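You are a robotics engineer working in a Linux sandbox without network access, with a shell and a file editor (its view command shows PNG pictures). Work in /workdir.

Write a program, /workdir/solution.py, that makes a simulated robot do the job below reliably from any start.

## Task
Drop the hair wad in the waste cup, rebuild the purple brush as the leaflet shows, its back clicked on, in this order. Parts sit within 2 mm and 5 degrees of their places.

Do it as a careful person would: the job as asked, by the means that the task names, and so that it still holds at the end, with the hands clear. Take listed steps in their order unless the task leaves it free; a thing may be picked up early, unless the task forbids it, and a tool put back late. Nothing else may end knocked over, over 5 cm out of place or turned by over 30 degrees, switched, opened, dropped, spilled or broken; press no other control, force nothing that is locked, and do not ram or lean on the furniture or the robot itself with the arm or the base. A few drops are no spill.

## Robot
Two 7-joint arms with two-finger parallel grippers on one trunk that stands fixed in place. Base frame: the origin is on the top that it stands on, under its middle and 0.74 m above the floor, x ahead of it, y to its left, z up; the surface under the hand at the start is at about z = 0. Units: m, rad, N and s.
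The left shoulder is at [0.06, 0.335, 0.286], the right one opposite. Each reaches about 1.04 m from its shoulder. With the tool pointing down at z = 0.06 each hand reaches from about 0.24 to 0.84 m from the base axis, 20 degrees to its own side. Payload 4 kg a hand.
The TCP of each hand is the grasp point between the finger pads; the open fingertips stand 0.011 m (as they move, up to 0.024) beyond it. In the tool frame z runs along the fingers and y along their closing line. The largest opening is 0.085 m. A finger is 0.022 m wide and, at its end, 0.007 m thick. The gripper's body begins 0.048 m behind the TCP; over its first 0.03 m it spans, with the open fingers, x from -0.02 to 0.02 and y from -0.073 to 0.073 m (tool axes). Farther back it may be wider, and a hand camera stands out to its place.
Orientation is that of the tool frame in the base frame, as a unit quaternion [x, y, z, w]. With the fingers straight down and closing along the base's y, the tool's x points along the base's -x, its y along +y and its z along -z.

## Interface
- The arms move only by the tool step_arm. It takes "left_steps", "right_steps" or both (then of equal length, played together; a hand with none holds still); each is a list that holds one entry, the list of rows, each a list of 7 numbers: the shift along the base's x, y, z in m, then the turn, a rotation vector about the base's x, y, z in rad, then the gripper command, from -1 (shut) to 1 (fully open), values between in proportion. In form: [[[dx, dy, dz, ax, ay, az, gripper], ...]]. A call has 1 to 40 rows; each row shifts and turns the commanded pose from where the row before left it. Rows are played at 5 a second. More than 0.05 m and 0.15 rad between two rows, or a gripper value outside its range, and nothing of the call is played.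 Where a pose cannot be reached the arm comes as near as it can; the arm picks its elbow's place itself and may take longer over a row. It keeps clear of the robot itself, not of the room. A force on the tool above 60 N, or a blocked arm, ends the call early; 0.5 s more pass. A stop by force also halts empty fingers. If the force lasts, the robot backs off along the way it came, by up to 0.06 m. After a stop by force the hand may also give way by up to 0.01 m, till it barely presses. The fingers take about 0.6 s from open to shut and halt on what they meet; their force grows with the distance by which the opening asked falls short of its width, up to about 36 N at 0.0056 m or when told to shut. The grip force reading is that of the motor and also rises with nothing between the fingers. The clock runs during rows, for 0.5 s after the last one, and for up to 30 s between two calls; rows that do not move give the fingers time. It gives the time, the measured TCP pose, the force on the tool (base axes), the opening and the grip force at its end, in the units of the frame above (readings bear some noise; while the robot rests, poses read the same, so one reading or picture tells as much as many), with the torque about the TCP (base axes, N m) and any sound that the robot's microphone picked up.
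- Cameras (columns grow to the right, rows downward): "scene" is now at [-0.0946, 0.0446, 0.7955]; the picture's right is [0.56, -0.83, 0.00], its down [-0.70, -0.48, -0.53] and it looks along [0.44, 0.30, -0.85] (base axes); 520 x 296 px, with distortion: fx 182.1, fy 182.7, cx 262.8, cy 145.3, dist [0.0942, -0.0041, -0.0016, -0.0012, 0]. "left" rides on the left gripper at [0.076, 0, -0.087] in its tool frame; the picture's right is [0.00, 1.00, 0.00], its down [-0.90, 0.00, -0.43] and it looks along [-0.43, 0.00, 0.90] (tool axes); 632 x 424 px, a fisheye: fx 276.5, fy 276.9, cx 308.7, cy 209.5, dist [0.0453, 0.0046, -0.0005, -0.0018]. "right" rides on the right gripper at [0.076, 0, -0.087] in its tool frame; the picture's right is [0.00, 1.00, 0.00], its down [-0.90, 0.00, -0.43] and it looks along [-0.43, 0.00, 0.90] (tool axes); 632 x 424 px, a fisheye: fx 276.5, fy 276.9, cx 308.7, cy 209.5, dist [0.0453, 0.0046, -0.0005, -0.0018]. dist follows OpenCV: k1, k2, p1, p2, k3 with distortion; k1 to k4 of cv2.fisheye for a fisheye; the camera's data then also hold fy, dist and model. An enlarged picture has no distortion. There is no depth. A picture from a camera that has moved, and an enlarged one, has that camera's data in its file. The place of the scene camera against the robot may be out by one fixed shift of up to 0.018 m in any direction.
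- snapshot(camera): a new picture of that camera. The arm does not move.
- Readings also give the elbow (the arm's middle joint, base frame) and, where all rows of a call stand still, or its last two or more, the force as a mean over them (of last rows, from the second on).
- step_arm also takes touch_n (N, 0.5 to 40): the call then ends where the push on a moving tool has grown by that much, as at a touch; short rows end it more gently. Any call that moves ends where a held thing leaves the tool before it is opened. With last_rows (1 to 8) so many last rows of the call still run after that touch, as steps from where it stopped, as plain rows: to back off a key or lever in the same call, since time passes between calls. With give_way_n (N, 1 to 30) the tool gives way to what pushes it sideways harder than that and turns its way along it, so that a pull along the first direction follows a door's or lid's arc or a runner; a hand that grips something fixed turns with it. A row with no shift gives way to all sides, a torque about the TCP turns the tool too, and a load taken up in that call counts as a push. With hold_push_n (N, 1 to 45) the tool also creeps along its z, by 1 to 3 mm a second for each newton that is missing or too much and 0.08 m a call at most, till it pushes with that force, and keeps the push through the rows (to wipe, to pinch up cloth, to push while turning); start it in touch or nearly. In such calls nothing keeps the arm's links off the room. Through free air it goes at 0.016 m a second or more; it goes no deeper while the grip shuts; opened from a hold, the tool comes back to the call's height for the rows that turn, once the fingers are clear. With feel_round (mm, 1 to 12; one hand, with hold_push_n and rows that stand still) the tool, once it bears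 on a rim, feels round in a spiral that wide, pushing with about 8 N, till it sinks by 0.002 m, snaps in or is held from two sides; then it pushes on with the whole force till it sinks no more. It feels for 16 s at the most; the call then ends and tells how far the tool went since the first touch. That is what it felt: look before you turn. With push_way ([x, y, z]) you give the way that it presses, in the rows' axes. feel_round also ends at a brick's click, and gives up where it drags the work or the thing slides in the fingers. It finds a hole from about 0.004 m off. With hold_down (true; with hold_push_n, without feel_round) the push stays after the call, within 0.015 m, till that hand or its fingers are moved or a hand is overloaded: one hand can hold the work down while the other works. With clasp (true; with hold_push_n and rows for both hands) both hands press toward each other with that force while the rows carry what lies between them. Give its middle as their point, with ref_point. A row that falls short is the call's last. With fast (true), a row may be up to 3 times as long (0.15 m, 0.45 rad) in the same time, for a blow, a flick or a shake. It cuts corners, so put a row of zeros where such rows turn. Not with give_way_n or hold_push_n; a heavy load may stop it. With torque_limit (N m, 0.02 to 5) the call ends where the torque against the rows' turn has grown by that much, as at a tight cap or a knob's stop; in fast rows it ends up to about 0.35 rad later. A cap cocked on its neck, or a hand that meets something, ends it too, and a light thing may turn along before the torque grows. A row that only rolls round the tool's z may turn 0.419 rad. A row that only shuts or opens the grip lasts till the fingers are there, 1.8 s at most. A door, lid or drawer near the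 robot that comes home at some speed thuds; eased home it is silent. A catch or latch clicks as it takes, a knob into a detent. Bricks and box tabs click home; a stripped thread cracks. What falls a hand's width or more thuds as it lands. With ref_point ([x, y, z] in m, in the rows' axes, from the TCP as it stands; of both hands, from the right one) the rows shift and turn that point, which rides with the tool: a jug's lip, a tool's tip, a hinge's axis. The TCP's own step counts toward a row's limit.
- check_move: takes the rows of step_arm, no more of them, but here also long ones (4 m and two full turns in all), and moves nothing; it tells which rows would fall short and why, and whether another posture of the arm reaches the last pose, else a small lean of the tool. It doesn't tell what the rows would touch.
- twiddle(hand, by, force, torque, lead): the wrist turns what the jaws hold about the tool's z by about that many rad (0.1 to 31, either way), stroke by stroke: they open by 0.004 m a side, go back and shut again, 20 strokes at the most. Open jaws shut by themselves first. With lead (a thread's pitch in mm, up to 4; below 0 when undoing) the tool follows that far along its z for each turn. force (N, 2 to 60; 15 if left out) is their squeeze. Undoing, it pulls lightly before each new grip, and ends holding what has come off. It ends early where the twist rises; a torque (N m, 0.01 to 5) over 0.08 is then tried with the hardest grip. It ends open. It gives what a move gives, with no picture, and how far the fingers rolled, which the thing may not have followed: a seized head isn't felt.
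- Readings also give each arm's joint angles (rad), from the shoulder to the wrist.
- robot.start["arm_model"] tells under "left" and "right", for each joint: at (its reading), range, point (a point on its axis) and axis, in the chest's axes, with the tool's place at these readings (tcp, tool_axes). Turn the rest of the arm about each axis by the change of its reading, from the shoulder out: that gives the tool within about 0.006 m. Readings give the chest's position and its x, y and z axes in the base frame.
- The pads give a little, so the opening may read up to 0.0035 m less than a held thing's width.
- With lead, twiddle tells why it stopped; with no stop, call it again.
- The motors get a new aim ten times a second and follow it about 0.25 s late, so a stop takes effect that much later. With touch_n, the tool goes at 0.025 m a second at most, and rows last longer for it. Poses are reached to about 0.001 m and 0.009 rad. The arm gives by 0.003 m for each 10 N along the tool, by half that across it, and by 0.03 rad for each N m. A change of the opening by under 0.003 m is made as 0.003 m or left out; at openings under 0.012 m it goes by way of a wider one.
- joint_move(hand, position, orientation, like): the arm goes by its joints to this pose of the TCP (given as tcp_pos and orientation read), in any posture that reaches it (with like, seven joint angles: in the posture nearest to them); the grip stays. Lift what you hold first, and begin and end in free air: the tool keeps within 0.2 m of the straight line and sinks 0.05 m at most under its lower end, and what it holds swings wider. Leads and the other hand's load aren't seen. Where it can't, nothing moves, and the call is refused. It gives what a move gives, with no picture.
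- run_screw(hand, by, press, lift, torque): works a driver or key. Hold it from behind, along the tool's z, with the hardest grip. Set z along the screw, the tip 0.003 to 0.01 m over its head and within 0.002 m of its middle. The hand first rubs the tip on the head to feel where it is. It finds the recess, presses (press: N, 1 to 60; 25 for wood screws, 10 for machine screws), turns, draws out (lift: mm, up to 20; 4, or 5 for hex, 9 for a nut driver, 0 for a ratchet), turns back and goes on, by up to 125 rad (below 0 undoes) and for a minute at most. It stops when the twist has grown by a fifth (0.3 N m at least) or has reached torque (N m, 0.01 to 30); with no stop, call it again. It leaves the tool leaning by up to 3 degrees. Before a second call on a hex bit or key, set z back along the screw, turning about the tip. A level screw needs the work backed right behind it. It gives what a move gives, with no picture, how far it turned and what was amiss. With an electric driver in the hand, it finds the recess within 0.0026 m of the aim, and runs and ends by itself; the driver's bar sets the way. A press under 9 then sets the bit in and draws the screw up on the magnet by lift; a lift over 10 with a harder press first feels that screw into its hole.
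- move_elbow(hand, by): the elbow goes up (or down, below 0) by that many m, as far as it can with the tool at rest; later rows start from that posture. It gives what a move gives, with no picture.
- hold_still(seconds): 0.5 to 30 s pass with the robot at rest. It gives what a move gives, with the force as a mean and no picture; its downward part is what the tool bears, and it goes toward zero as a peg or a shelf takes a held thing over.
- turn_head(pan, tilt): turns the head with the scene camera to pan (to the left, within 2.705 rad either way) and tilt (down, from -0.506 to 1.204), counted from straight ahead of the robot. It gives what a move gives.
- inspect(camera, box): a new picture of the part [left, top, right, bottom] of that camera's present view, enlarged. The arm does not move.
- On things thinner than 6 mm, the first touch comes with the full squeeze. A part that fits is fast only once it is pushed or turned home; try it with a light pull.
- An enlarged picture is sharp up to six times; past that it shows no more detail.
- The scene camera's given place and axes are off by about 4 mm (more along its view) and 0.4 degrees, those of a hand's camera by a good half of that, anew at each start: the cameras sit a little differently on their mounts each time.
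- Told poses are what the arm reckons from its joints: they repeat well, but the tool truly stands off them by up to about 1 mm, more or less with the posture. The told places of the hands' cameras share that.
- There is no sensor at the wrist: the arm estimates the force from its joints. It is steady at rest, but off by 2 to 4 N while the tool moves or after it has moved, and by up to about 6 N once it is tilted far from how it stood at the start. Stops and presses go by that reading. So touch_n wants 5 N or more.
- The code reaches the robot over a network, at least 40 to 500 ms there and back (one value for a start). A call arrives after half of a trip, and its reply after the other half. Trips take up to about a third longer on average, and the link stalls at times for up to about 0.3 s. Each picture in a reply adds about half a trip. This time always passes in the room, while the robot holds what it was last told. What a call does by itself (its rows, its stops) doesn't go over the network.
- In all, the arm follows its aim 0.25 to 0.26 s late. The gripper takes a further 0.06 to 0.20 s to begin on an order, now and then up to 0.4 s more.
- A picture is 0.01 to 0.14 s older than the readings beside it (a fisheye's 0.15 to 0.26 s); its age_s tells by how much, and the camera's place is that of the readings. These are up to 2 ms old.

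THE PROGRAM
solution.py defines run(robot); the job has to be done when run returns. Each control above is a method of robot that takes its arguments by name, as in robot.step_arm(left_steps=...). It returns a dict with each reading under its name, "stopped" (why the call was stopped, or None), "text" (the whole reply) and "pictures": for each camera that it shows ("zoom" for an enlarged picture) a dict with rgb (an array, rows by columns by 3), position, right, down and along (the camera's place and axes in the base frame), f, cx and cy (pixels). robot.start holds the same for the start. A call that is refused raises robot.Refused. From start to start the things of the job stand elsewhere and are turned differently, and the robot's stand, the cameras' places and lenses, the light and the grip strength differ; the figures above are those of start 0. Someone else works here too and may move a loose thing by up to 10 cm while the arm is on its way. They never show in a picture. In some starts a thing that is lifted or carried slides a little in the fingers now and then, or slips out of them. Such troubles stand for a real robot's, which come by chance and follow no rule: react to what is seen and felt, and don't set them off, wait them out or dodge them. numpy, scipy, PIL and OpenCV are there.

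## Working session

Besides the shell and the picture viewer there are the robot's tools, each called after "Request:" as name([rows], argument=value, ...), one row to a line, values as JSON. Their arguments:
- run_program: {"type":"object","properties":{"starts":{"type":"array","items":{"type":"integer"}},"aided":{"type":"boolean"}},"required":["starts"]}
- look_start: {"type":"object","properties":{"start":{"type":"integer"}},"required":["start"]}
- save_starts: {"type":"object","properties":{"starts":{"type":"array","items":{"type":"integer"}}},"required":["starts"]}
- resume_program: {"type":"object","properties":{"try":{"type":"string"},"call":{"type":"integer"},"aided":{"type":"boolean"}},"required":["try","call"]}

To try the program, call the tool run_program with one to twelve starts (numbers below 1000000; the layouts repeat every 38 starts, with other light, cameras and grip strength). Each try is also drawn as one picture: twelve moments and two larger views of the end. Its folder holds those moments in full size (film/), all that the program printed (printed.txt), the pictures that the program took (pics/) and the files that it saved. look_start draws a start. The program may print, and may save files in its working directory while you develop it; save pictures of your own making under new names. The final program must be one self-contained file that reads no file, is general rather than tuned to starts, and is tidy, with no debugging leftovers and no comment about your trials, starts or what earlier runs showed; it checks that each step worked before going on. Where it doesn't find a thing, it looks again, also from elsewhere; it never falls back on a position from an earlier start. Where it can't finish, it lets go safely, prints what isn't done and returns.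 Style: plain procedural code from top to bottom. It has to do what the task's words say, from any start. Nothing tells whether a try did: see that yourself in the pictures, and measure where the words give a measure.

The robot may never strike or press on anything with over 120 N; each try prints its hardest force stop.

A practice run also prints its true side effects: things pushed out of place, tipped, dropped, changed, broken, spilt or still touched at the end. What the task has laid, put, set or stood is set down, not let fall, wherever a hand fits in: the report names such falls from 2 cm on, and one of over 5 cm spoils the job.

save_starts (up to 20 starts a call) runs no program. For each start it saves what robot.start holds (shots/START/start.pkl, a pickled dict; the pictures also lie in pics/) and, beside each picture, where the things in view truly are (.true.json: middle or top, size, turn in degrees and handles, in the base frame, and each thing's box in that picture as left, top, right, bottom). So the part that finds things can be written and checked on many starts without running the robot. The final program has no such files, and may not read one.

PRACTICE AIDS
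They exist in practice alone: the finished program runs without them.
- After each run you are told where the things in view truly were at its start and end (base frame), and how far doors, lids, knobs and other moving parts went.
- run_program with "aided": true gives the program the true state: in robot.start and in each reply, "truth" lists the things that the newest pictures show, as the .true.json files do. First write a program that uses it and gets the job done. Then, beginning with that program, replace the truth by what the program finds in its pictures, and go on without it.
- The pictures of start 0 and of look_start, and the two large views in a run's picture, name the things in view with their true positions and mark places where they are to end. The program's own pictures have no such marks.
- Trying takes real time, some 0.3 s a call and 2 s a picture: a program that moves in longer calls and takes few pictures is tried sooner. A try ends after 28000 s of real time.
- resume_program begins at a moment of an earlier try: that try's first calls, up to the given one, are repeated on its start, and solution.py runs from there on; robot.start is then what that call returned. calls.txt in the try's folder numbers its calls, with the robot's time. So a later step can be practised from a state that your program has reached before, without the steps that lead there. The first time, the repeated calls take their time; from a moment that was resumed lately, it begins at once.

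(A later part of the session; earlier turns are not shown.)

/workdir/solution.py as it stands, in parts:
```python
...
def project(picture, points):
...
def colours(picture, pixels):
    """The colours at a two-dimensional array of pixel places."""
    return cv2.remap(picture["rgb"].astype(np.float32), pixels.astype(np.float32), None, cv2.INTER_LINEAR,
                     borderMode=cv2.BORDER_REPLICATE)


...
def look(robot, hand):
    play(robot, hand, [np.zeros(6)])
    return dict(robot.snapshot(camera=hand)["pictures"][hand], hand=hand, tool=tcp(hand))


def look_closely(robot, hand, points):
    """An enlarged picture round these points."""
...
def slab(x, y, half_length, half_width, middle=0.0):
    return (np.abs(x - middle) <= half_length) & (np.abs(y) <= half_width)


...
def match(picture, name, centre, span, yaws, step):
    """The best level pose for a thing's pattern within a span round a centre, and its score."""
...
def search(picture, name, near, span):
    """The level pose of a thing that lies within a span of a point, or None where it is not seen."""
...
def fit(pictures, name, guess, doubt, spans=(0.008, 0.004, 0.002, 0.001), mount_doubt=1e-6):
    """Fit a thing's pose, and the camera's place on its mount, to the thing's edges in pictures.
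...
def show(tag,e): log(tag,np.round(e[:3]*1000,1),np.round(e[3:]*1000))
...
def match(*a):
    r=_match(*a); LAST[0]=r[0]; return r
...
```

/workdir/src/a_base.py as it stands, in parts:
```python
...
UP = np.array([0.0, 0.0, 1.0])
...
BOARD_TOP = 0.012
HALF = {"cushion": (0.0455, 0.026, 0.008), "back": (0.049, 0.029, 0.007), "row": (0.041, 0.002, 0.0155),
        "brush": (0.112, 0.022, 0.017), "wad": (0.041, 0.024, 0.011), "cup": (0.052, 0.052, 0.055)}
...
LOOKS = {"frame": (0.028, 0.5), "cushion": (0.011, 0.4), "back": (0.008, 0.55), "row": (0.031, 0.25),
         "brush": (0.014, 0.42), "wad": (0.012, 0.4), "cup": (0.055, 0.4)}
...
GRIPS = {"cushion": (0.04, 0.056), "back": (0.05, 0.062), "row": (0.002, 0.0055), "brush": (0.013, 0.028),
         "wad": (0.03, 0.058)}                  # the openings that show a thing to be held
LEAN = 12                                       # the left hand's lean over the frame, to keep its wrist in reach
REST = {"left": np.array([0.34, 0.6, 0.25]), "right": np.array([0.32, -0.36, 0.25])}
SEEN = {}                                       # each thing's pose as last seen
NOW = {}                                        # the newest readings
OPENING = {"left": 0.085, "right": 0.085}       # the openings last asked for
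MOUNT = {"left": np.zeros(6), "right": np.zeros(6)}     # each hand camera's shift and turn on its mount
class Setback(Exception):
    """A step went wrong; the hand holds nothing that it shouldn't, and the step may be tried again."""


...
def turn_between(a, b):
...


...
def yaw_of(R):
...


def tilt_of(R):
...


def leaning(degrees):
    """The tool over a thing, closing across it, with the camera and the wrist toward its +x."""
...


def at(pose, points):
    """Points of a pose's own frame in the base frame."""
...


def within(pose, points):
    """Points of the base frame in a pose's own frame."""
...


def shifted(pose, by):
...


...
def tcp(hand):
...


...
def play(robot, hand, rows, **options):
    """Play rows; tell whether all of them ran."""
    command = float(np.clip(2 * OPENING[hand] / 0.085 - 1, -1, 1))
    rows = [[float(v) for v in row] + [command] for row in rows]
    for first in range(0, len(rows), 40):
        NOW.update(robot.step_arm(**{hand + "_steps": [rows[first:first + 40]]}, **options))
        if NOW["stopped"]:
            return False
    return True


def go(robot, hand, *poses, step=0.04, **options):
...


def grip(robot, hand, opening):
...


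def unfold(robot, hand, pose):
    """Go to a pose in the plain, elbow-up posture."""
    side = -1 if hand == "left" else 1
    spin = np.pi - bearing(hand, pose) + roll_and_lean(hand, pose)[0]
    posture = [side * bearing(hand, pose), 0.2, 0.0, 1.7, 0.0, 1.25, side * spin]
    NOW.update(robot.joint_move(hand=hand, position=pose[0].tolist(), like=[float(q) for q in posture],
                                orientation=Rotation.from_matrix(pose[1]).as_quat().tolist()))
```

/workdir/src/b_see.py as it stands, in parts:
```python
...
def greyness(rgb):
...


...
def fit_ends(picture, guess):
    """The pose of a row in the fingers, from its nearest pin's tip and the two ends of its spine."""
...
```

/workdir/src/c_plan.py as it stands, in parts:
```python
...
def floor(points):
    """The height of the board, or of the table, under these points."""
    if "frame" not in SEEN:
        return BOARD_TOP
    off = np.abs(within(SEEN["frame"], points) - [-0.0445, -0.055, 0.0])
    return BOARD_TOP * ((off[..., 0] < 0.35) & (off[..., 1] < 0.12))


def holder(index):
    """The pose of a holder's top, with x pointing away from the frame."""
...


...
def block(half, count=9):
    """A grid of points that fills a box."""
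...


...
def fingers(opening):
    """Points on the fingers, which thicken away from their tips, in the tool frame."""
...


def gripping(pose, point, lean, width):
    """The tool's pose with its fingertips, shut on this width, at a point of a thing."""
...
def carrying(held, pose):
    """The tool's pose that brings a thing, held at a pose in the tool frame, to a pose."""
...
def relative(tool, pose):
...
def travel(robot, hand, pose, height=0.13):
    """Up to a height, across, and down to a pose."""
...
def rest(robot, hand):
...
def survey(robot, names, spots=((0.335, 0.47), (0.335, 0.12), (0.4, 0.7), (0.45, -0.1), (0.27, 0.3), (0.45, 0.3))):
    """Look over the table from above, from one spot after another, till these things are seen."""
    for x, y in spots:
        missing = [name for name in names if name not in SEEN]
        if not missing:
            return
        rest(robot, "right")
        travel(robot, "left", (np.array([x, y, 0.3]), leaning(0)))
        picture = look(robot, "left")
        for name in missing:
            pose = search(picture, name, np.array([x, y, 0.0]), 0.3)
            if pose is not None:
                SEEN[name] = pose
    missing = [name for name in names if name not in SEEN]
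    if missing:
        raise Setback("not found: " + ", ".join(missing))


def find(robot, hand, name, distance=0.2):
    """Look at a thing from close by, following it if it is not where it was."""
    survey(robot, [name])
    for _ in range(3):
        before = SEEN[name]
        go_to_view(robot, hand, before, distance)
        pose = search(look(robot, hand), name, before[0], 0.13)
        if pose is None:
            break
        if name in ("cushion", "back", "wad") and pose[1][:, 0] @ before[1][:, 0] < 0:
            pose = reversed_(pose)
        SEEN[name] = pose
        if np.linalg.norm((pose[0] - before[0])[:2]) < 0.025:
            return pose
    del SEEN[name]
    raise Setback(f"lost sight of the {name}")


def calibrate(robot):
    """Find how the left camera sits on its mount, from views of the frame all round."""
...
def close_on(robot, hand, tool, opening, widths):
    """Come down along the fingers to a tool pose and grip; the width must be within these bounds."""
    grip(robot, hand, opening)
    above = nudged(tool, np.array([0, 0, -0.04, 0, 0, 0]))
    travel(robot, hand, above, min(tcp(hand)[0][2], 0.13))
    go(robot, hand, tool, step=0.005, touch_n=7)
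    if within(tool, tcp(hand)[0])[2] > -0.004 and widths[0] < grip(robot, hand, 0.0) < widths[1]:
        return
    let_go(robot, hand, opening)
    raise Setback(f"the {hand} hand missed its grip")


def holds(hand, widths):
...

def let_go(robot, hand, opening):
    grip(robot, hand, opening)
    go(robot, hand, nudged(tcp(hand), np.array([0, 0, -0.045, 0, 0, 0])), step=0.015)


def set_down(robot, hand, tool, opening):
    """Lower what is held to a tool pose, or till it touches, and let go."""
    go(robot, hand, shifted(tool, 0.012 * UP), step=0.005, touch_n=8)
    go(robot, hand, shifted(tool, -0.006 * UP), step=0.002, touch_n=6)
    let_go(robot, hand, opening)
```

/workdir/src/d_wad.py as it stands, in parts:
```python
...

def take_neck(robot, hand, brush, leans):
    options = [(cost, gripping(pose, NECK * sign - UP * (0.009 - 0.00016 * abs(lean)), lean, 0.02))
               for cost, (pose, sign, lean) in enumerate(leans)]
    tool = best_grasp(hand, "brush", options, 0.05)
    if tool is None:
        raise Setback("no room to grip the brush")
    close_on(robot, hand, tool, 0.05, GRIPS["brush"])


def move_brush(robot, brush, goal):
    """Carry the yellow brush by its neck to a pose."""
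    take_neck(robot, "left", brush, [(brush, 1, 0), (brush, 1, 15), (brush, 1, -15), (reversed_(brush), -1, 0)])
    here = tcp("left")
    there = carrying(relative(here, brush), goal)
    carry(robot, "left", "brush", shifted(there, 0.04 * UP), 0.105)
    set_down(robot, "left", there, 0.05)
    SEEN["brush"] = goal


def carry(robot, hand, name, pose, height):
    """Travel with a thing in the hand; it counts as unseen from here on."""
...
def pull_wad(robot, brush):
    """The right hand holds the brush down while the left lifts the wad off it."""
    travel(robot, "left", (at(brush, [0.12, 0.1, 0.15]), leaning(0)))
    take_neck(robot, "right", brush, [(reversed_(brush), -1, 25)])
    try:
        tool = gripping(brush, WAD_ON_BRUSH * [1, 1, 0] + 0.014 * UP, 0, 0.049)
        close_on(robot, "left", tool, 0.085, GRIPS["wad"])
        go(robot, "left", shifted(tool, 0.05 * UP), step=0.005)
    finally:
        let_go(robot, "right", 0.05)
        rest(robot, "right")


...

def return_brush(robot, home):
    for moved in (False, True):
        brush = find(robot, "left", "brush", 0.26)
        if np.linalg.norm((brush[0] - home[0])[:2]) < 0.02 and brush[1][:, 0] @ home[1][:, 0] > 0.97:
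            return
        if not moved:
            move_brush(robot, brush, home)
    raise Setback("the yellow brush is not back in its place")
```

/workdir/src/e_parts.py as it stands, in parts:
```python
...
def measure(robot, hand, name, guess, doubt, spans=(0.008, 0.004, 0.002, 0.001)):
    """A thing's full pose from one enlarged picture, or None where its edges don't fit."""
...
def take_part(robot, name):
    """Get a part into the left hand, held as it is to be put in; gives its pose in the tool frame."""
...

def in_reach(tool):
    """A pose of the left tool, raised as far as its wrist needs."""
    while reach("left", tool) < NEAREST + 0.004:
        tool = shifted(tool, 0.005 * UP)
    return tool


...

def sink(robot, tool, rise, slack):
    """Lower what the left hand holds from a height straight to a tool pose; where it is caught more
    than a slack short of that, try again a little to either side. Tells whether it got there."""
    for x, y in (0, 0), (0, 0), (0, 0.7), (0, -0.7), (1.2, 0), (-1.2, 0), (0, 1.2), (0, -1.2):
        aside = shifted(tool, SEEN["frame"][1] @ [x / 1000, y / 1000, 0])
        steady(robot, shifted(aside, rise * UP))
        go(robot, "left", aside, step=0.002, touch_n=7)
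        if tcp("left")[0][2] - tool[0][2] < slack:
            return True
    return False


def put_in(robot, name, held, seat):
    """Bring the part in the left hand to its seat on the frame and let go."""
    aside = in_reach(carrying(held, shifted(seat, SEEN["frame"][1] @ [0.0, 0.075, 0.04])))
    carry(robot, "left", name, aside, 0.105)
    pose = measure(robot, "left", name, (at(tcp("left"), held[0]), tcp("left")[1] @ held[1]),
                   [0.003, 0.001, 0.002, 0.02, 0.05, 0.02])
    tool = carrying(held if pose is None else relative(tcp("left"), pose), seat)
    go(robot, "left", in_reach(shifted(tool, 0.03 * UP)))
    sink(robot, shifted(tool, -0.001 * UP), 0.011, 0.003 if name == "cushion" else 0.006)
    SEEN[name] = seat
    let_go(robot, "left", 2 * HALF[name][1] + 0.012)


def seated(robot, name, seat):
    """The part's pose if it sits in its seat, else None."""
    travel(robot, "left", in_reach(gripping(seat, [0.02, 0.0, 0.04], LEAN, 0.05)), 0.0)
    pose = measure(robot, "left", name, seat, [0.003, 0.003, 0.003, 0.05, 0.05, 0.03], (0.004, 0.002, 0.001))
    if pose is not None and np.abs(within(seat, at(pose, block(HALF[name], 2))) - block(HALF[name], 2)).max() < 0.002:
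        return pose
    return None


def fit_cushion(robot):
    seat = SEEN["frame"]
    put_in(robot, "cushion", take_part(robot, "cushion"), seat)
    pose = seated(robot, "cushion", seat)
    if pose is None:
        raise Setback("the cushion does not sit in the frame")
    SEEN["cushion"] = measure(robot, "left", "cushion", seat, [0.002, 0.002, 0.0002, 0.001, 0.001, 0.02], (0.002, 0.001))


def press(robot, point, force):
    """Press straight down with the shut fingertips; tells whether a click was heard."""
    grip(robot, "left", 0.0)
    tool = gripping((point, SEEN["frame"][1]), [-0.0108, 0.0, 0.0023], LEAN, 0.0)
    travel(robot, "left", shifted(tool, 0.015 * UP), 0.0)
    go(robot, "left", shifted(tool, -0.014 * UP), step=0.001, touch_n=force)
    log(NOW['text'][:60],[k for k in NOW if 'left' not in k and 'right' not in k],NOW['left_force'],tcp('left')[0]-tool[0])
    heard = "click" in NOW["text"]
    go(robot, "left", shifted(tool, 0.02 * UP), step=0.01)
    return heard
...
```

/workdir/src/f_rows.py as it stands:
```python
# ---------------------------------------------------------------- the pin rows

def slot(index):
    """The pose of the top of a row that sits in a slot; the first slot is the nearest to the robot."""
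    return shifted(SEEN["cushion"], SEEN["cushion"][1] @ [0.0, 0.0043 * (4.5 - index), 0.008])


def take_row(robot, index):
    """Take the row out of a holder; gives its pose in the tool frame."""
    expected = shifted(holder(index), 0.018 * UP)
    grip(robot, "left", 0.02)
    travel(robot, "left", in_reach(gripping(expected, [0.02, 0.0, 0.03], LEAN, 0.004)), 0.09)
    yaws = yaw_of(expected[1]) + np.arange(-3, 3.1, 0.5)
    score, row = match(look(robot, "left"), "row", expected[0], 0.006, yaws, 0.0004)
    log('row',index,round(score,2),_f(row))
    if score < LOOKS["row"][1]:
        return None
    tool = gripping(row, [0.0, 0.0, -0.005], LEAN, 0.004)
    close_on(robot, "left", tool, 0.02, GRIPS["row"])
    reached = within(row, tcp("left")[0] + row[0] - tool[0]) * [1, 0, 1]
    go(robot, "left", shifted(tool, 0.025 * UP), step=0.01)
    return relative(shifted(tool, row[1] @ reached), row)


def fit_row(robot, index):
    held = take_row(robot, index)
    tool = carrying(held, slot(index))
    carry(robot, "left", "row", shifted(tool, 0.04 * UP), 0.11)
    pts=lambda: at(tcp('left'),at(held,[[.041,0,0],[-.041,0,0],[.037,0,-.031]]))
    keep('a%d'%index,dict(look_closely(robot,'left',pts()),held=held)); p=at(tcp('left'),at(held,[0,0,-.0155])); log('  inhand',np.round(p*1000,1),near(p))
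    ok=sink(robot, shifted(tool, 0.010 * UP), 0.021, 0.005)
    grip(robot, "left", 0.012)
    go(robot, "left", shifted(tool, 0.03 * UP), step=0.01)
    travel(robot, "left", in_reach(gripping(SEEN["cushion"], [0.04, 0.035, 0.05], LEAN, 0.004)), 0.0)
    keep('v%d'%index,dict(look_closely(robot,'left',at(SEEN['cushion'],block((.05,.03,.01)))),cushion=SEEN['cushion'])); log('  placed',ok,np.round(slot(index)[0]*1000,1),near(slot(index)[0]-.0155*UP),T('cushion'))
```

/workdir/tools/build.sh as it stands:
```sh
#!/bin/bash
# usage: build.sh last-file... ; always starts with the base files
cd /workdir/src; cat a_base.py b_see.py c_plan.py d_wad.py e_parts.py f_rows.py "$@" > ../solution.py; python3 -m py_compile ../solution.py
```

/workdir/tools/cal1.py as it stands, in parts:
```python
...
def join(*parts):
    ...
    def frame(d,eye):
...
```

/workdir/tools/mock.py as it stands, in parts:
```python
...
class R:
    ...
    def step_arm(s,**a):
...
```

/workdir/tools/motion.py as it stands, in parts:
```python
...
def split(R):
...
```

```bash
cd /workdir; cp -r src src_ctx2; python3 - <<'E'
def sub(p,*pairs):
    s=open(p).read()
    for a,b in zip(pairs[::2],pairs[1::2]):
        assert a in s,(p,a)
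        s=s.replace(a,b)
    open(p,'w').write(s)
sub('src/a_base.py',
'''OPENING = {''','''SOUNDS = []                                     # what the microphone has picked up
TAKEN = {}                                      # for a hand that holds something: where, and how wide, it closed on it
OPENING = {''',
'''    """A step went wrong; the hand holds nothing that it shouldn't, and the step may be tried again."""''','''    """A step went wrong, and may be tried again."""''',
'''        NOW.update(robot.step_arm(**{hand + "_steps": [rows[first:first + 40]]}, **options))
''','''        reply = robot.step_arm(**{hand + "_steps": [rows[first:first + 40]]}, **options)
        NOW.update(reply)
        SOUNDS.append(str(reply.get("heard")))
''',
'''    """Go to a pose in the plain, elbow-up posture."""
''','''    """Come down from the wall shelf, then go to a pose in the plain, elbow-up posture."""
    down = (pose[0] - tcp(hand)[0]) * [1, 0, 1]
    play(robot, hand, [np.r_[down / 8, 0, 0, 0]] * 8)
''',
'''Rotation.from_matrix(pose[1]).as_quat().tolist()))
''','''Rotation.from_matrix(pose[1]).as_quat().tolist()))
    if NOW["stopped"]:
        raise Setback(f"the {hand} arm was stopped on its way")
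''')
sub('src/c_plan.py',
'''    """The height of the board, or of the table, under these points."""
    if "frame" not in SEEN:
        return BOARD_TOP
    off = np.abs(within(SEEN["frame"], points) - [-0.0445, -0.055, 0.0])
    return BOARD_TOP * ((off[..., 0] < 0.35) & (off[..., 1] < 0.12))
''','''    """The height of the frame, the board or the table under these points."""
    if "frame" not in SEEN:
        return BOARD_TOP
    x, y, _ = np.moveaxis(within(SEEN["frame"], points), -1, 0)
    return np.select([slab(x, y, 0.049, 0.029), slab(x, y + 0.055, 0.35, 0.12, -0.0445)], [0.04, BOARD_TOP], 0.0)
''',
'(np.array([x, y, 0.3]), leaning(0))','(np.array([x, y, 0.27]), leaning(0))',
'''        pose = search(look(robot, hand), name, before[0], 0.13)
''','''        picture = look(robot, hand)
        if name == "cushion":
            SEEN["back"] = search(picture, "back", before[0], 0.13) or SEEN["back"]
        pose = search(picture, name, before[0], 0.13)
''',
'''< widths[1]:
        return
    let_go''','''< widths[1]:
        TAKEN[hand] = tcp(hand), opening
        return
    let_go''',
'''def let_go(robot, hand, opening):
''','''def let_go(robot, hand, opening):
    TAKEN.pop(hand, None)
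''',
'''    let_go(robot, hand, opening)


''' if False else '''    go(robot, hand, shifted(tool, -0.006 * UP), step=0.002, touch_n=6)
    let_go(robot, hand, opening)
''','''    go(robot, hand, shifted(tool, -0.006 * UP), step=0.002, touch_n=6)
    let_go(robot, hand, opening)


def put_back(robot):
    """Set down whatever the hands still hold where they took it."""
    for hand, (tool, opening) in list(TAKEN.items()):
        if grip(robot, hand, 0.0) > 0.002:
            here = tcp(hand)
            go(robot, hand, *[shifted(end, UP * (0.11 - end[0][2])) for end in (here, tool)])
            set_down(robot, hand, tool, opening)
        TAKEN.pop(hand, None)
''')
sub('src/d_wad.py',
'''def take_neck(robot, hand, brush, leans):''','''def take_neck(robot, hand, leans):''',
'take_neck(robot, "left", brush, [','take_neck(robot, "left", [','take_neck(robot, "right", brush, [','take_neck(robot, "right", [')
s=open('src/e_parts.py').read()
a=s.index('def put_in(')
s=s[:a]+'''def put_in(robot, name, held, seat):
    """Bring the part in the left hand to its seat on the frame and let go."""
    aside = in_reach(carrying(held, shifted(seat, SEEN["frame"][1] @ [0.0, 0.075, 0.04])))
    for _ in range(2):
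        carry(robot, "left", name, aside, 0.105)
        pose = measure(robot, "left", name, in_hand(held), [0.003, 0.001, 0.002, 0.02, 0.05, 0.02])
        held = held if pose is None else relative(tcp("left"), pose)
        tool = carrying(held, seat)
        go(robot, "left", in_reach(shifted(tool, 0.03 * UP)))
        if sink(robot, name, shifted(tool, -0.001 * UP), 0.011, 0.003 if name == "cushion" else 0.006):
            SEEN[name] = seat
            return let_go(robot, "left", 2 * HALF[name][1] + 0.012)
    raise Setback(f"the {name} does not go into its place")


def look_at_frame(robot):
    """An enlarged picture of the frame, between the open fingers."""
    grip(robot, "left", 0.085)
    travel(robot, "left", in_reach(gripping(SEEN["frame"], [0.02, 0.0, 0.04], LEAN, 0.05)), 0.0)
    return look_closely(robot, "left", at(SEEN["frame"], block((0.06, 0.04, 0.008))))


def press(robot, point, force):
    """Press straight down on a point with the edge of the shut fingertips."""
    grip(robot, "left", 0.0)
    tool = gripping((point, SEEN["frame"][1]), [-0.0108, 0.0, 0.0023], LEAN, 0.0)
    travel(robot, "left", shifted(tool, 0.015 * UP), 0.0)
    go(robot, "left", shifted(tool, -0.014 * UP), step=0.001, touch_n=force)
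    go(robot, "left", shifted(tool, 0.02 * UP), step=0.01)


def cushion_sits(robot):
    """Whether the cushion sits level in the frame; notes its exact place."""
    seat, picture, corners = SEEN["frame"], look_at_frame(robot), block(HALF["cushion"], 2)
    pose, _, share = fit([picture], "cushion", seat, [0.003, 0.003, 0.003, 0.05, 0.05, 0.03], (0.004, 0.002, 0.001))
    SEEN["cushion"] = fit([picture], "cushion", seat, [0.002, 0.002, 0.0002, 0.001, 0.001, 0.02], (0.002, 0.001))[0]
    return share > 0.55 and np.abs(at(pose, corners) - at(seat, corners)).max() < 0.002


def fit_cushion(robot):
    put_in(robot, "cushion", take_part(robot, "cushion"), SEEN["frame"])
    if not cushion_sits(robot):
        press(robot, at(SEEN["frame"], [0.0, 0.0, 0.008]), 12)
        if not cushion_sits(robot):
            del SEEN["cushion"]
            raise Setback("the cushion does not sit in the frame")


def fit_back(robot):
    seat = shifted(SEEN["frame"], HALF["back"][2] * UP)
    held = take_part(robot, "back")
    SOUNDS.clear()
    put_in(robot, "back", held, seat)
    for x in 0.0, 0.03, -0.03:
        press(robot, at(seat, [x, 0.0, HALF["back"][2]]), 35)
        if any("click" in sound for sound in SOUNDS):
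            return
    raise Setback("the back did not click on")


'''
s=s.replace('''def sink(robot, tool, rise, slack):''','''def sink(robot, name, tool, rise, slack):''')
s=s.replace('''        go(robot, "left", aside, step=0.002, touch_n=7)
''','''        go(robot, "left", aside, step=0.002, touch_n=7)
        if not holds("left", GRIPS[name]):
            raise Setback(f"the {name} slipped out")
''')
s=s.replace('''def in_reach(tool):''','''def in_hand(held):
    """The pose of a thing that has this pose in the left tool's frame."""
    return at(tcp("left"), held[0]), tcp("left")[1] @ held[1]


def in_reach(tool):''')
open('src/e_parts.py','w').write(s)
open('src/f_rows.py','w').write('''# ---------------------------------------------------------------- the pin rows

def slot(index):
    """The pose of the top of a row that sits in a slot; the first slot is the nearest to the robot."""
    return shifted(SEEN["cushion"], SEEN["cushion"][1] @ [0.0, 0.0043 * (4.5 - index), 0.008])


def slot_states(robot):
    """For each slot "empty", "full", or "high" where its row stands out and hides the rim behind it."""
    picture = look_at_frame(robot)
    line = np.r_[-0.0435, np.linspace(-0.035, 0.035, 15)][:, None] * [1, 0, 0]
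    grey = greyness(colours(picture, project(picture, [at(slot(index), line) for index in range(10)]))) > 0.6
    return ["high" if rim else "full" if np.mean(spine) > 0.8 else "empty" for rim, *spine in grey]


def take_row(robot, stock):
    """Take the row out of the first of these holders that has one; gives its pose in the tool frame."""
    grip(robot, "left", 0.02)
    while stock:
        expected = shifted(holder(stock[0]), 0.018 * UP)
        travel(robot, "left", in_reach(gripping(expected, [0.02, 0.0, 0.03], LEAN, 0.004)), 0.09)
        yaws = yaw_of(expected[1]) + np.arange(-3, 3.1, 0.5)
        score, row = match(look(robot, "left"), "row", expected[0], 0.006, yaws, 0.0004)
        if score > LOOKS["row"][1]:
            tool = gripping(row, [0.0, 0.0, -0.005], LEAN, 0.004)
            close_on(robot, "left", tool, 0.02, GRIPS["row"])
            reached = within(row, tcp("left")[0] + row[0] - tool[0]) * [1, 0, 1]
            go(robot, "left", shifted(tool, 0.025 * UP), step=0.01)
            return relative(shifted(tool, row[1] @ reached), row)
        stock.pop(0)
    raise Setback("no pin row is left in the holders")


def measure_row(robot, held):
    """The pose of the held row in the tool frame, as the camera shows it."""
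    picture = look_closely(robot, "left", at(in_hand(held), [[0.05, 0.0, -0.031], [-0.055, 0.0, 0.0]]))
    pose, scores, _ = fit_ends(picture, in_hand(held))
    return relative(tcp("left"), pose) if np.all(np.array(scores) > [0.3, 0.2, 0.1]) else held


def put_row(robot, held, seat):
    """Thread the held row's pins into a slot and let it slide home."""
    for _ in range(2):
        carry(robot, "left", "row", carrying(held, shifted(seat, seat[1] @ [0.0, -0.0018, 0.04])), 0.105)
        held = measure_row(robot, held)
        if sink(robot, "row", shifted(carrying(held, seat), 0.01 * UP), 0.021, 0.005):
            return let_go(robot, "left", 0.012)
    raise Setback("a pin row does not go into its slot")


def fit_rows(robot, stock):
    """Fill the slots one after the other, looking at the cushion between rows."""
    for _ in range(14):
        states = slot_states(robot)
        if "high" in states:
            press(robot, slot(states.index("high"))[0], 12)
        elif "empty" in states:
            put_row(robot, take_row(robot, stock), slot(states.index("empty")))
            stock.pop(0)
        else:
            return
    raise Setback("the pin rows do not all sit in the cushion")


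''')
open('src/g_main.py','w').write('''# ---------------------------------------------------------------- the job

def get_ready(robot):
    unfold(robot, "right", (REST["right"], leaning(0)))
    unfold(robot, "left", (np.array([0.335, 0.47, 0.25]), leaning(0)))
    survey(robot, ["frame", "brush", "cup", "cushion", "back"])
    calibrate(robot)


def persist(robot, step, *arguments):
    """Try a step up to five times; tells whether it worked."""
    for _ in range(5):
        try:
            step(robot, *arguments)
            return True
        except (Setback, robot.Refused) as setback:
            print(f"{step.__name__}: {setback}")
            put_back(robot)
    return False


def clear_hands(robot):
    rest(robot, "right")
    rest(robot, "left")


def run(robot):
    NOW.update(robot.start)
    home, stock = [], list(range(10))
    steps = [("finding the things", get_ready),
             ("dropping the hair wad in the cup", bin_wad, home),
             ("putting the yellow brush back", return_brush, home),
             ("fitting the cushion", fit_cushion),
             ("fitting the pin rows", fit_rows, stock),
             ("clicking the back on", fit_back)]
    while steps and persist(robot, *steps[0][1:]):
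        steps.pop(0)
    persist(robot, clear_hands)
    print("Not done: " + ", ".join(step[0] for step in steps) if steps else "Done.")
''')
sub('src/d_wad.py','''def return_brush(robot, home):
    for moved in (False, True):''','''def return_brush(robot, home):
    for moved in (False, True) if home else ():''','''        if np.linalg.norm((brush[0] - home[0])[:2]) < 0.02 and brush[1][:, 0] @ home[1][:, 0] > 0.97:
            return
        if not moved:
            move_brush(robot, brush, home)
    raise Setback("the yellow brush is not back in its place")''','''        if np.linalg.norm((brush[0] - home[0][0])[:2]) < 0.02 and brush[1][:, 0] @ home[0][1][:, 0] > 0.97:
            return
        if moved:
            raise Setback("the yellow brush is not back in its place")
        move_brush(robot, brush, home[0])''')
E
cat > src/dev.py <<'E'

# ======== dev hooks
import json, sys, time, pickle
def _f(p): return None if p is None else '[%.1f %.1f %.1f] y%.1f t%.1f'%(*(p[0]*1000),yaw_of(p[1]),tilt_of(p[1]))
TRUE={}; WALL={}; PICS=[]
def T(name):
    key={'cushion':'cushion','back':'brush back','brush':'hairbrush','wad':'wad','cup':'cup','frame':'handle','row':'pin row'}[name]
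    return [([round(1000*c) for c in t.get('centre',[])],t.get('yaw'),t.get('tilt')) for k,v in TRUE.items() if key in k for t in v]
def near_row(p): return min(T('row'),key=lambda t:np.linalg.norm(np.array(t[0])-1000*p)) if T('row') else None
class Spy:
    def __init__(s,r): s.r=r; s.start=r.start; s.Refused=r.Refused; s.n=0
    def __getattr__(s,k):
        f=getattr(s.r,k)
        def g(**a):
            t0=time.time(); r=f(**a); s.n+=1; WALL[k]=WALL.get(k,0)+time.time()-t0
            if r.get('pictures'):
                d={}
                for t in r.get('truth',[]): d.setdefault(t['name'],[]).append(t)
                for n,v in d.items():
                    if n!="pin row" and n in TRUE and "centre" in v[0] and "centre" in TRUE[n][0] and np.abs(np.array(v[0]["centre"])-TRUE[n][0]["centre"]).max()>0.0015: log("   moved #%d"%s.n,n,TRUE[n][0]['centre'],v[0]['centre'],v[0].get('yaw'),v[0].get('tilt'))
                TRUE.update(d)
            if r.get('heard'): log('  #%d heard'%s.n,r['heard'])
            if r.get('stopped'): log('  #%d stop'%s.n,r['stopped'][:60],r['left_tcp_pos'],r['left_gripper_width'],r['right_tcp_pos'][2])
            for l in r['text'].split('\n'):
                if 'short' in l.lower() or 'leant' in l.lower(): log('  #%d !!'%s.n,l[:150])
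            return r
        return g
LOG=open('log.txt','w')
def log(*a): LOG.write(' '.join(str(x) for x in a)+'\n'); LOG.flush()
def wrap(name,show):
    f=globals()[name]
    def g(*a,**k):
        try: r=f(*a,**k)
        except Setback as e:
            log('#%d SETBACK in'%SPY.n,name,e); raise
        t=show(a,r)
        if t is not None: log('#%d t%.0f'%(SPY.n,NOW['clock']),name,t)
        return r
    g.__name__=name
    globals()[name]=g
LAST=[0]
def _m(a,r):
    LAST[0]=r[0]
    if a[1]=='row': return '%.2f %s T%s'%(r[0],_f(r[1]),near_row(r[1][0]))
wrap('match',_m)
def _keep(a,r):
    pickle.dump(dict({k:v for k,v in r.items() if k!='maps'},mount=MOUNT[r['hand']].copy(),truth=dict(TRUE),seen=dict(SEEN),width=NOW[r['hand']+'_gripper_width'],rgb=cv2.imencode('.png',r['rgb'])[1]),open('p%03d.pkl'%SPY.n,'wb'))
wrap('look',_keep); wrap('look_closely',_keep)
wrap('search',lambda a,r:'%s %s s%.2f T%s'%(a[1],_f(r),LAST[0],T(a[1])[:1] if a[1]!='row' else ''))
wrap('fit',lambda a,r:'%s %s share %.2f %s T%s'%(a[1],_f(r[0]),r[2],np.round(r[1]*1000,1) if len(a[0])>1 else 'guess '+_f(a[2]),T(a[1])[:1]))
def _e(a,r):
    c=at(r[0],[0,0,-.0155])
    return 'd%s r%s s%s c%s t%.1f T%s'%(np.round(within(a[1],r[0][0])*1000,1),np.round(np.degrees(turn_between(a[1][1],r[0][1])@a[1][1]),1),np.round(r[1],2),np.round(c*1000,1),tilt_of(r[0][1]),near_row(c))
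wrap('fit_ends',_e)
wrap('close_on',lambda a,r:'%s %s w%s'%(a[1],_f(tcp(a[1])),NOW[a[1]+'_gripper_width']))
wrap('free_spot',lambda a,r:np.round(r,3))
wrap('wad_on',lambda a,r:'%s %.2f'%(r,LAST[0]))
wrap('wad_in_cup',lambda a,r:'%s T%s'%(r,T('wad')))
wrap('lying',lambda a,r:_f(r))
wrap('slot_states',lambda a,r:''.join(x[0] for x in r)+' '+str([t for t in T('row') if abs(t[0][2]-27)>1 and (abs(t[0][2]-32)>1 or t[2]>2)]))
for _n in 'get_ready bin_wad return_brush fit_cushion fit_rows fit_back put_back lay_out sink cushion_sits'.split(): wrap(_n,lambda a,r:str(r))
_run=run
def run(robot):
    global SPY
    SPY=Spy(robot)
    try: _run(SPY)
    finally: log('wall',{k:round(v) for k,v in WALL.items()},'cpu',round(time.process_time())); pickle.dump((SEEN,MOUNT),open('state.pkl','wb'))
E
tools/build.sh g_main.py dev.py; cat tools/mock.py; python3 tools/mock.py | tail; python3 - <<'E'
# crude undefined-name check
import ast,builtins,symtable
src=open('/workdir/solution.py').read(); top=symtable.symtable(src,'s','exec'); g={s.get_name() for s in top.get_symbols() if s.is_assigned() or s.is_imported() or s.is_namespace()}|set(dir(builtins))|{'SPY'}
def walk(t):
    for s in t.get_symbols():
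        if s.is_global() and s.get_name() not in g: print('undefined',t.get_name(),s.get_name())
    for c in t.get_children(): walk(c)
walk(top)
E
```

```text
# smoke test: replays saved pictures, ideal arm
import sys,os,runpy,pickle,numpy as np
sys.path.insert(0,'/workdir/tools')
from scipy.spatial.transform import Rotation as Rot
os.makedirs('/tmp/mock',exist_ok=True); os.chdir('/tmp/mock')
class R:
    Refused=RuntimeError
    def __init__(s): s.start=pickle.load(open('/workdir/shots/0/start.pkl','rb')); s.d={k:v for k,v in s.start.items() if k!='pictures'}; s.d.update(stopped=None,text='')
    def joint_move(s,hand,position,orientation,like): s.d[hand+'_tcp_pos']=position; s.d[hand+'_orientation']=orientation; return dict(s.d)
    def step_arm(s,**a):
        for h in ('left','right'):
            for r in a.get(h+'_steps',[[]])[0]:
                s.d[h+'_tcp_pos']=np.array(s.d[h+'_tcp_pos'])+r[:3]; s.d[h+'_orientation']=(Rot.from_rotvec(r[3:6])*Rot.from_quat(s.d[h+'_orientation'])).as_quat(); s.d[h+'_gripper_width']=(r[6]+1)*.0425
        return dict(s.d)
    def snapshot(s,camera): return dict(s.d,pictures=s.start['pictures'])
    def inspect(s,camera,box): return dict(s.d,pictures={'zoom':s.start['pictures'][camera]})
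runpy.run_path('/workdir/solution.py')['run'](R())
get_ready: the views of the frame don't agree
get_ready: the views of the frame don't agree
get_ready: the views of the frame don't agree
get_ready: the views of the frame don't agree
get_ready: the views of the frame don't agree
Not done: finding the things, dropping the hair wad in the cup, putting the yellow brush back, fitting the cushion, fitting the pin rows, clicking the back on
```

```bash
cd /workdir; cat > tools/names.py <<'E'
import builtins,symtable
src=open('/workdir/solution.py').read(); top=symtable.symtable(src,'s','exec'); g={s.get_name() for s in top.get_symbols() if s.is_assigned() or s.is_imported() or s.is_namespace()}|set(dir(builtins))|{'SPY'}
def walk(t):
    for s in t.get_symbols():
        if s.is_global() and s.get_name() not in g: print('undefined',t.get_name(),s.get_name())
    for c in t.get_children(): walk(c)
walk(top)
E
echo; echo "; python3 ../tools/names.py" | tr -d '\n' > /tmp/x; sed -i 's#python3 -m py_compile ../solution.py#python3 -m py_compile ../solution.py; python3 ../tools/names.py#' tools/build.sh; tools/build.sh g_main.py dev.py; nproc
```

```text
2
```

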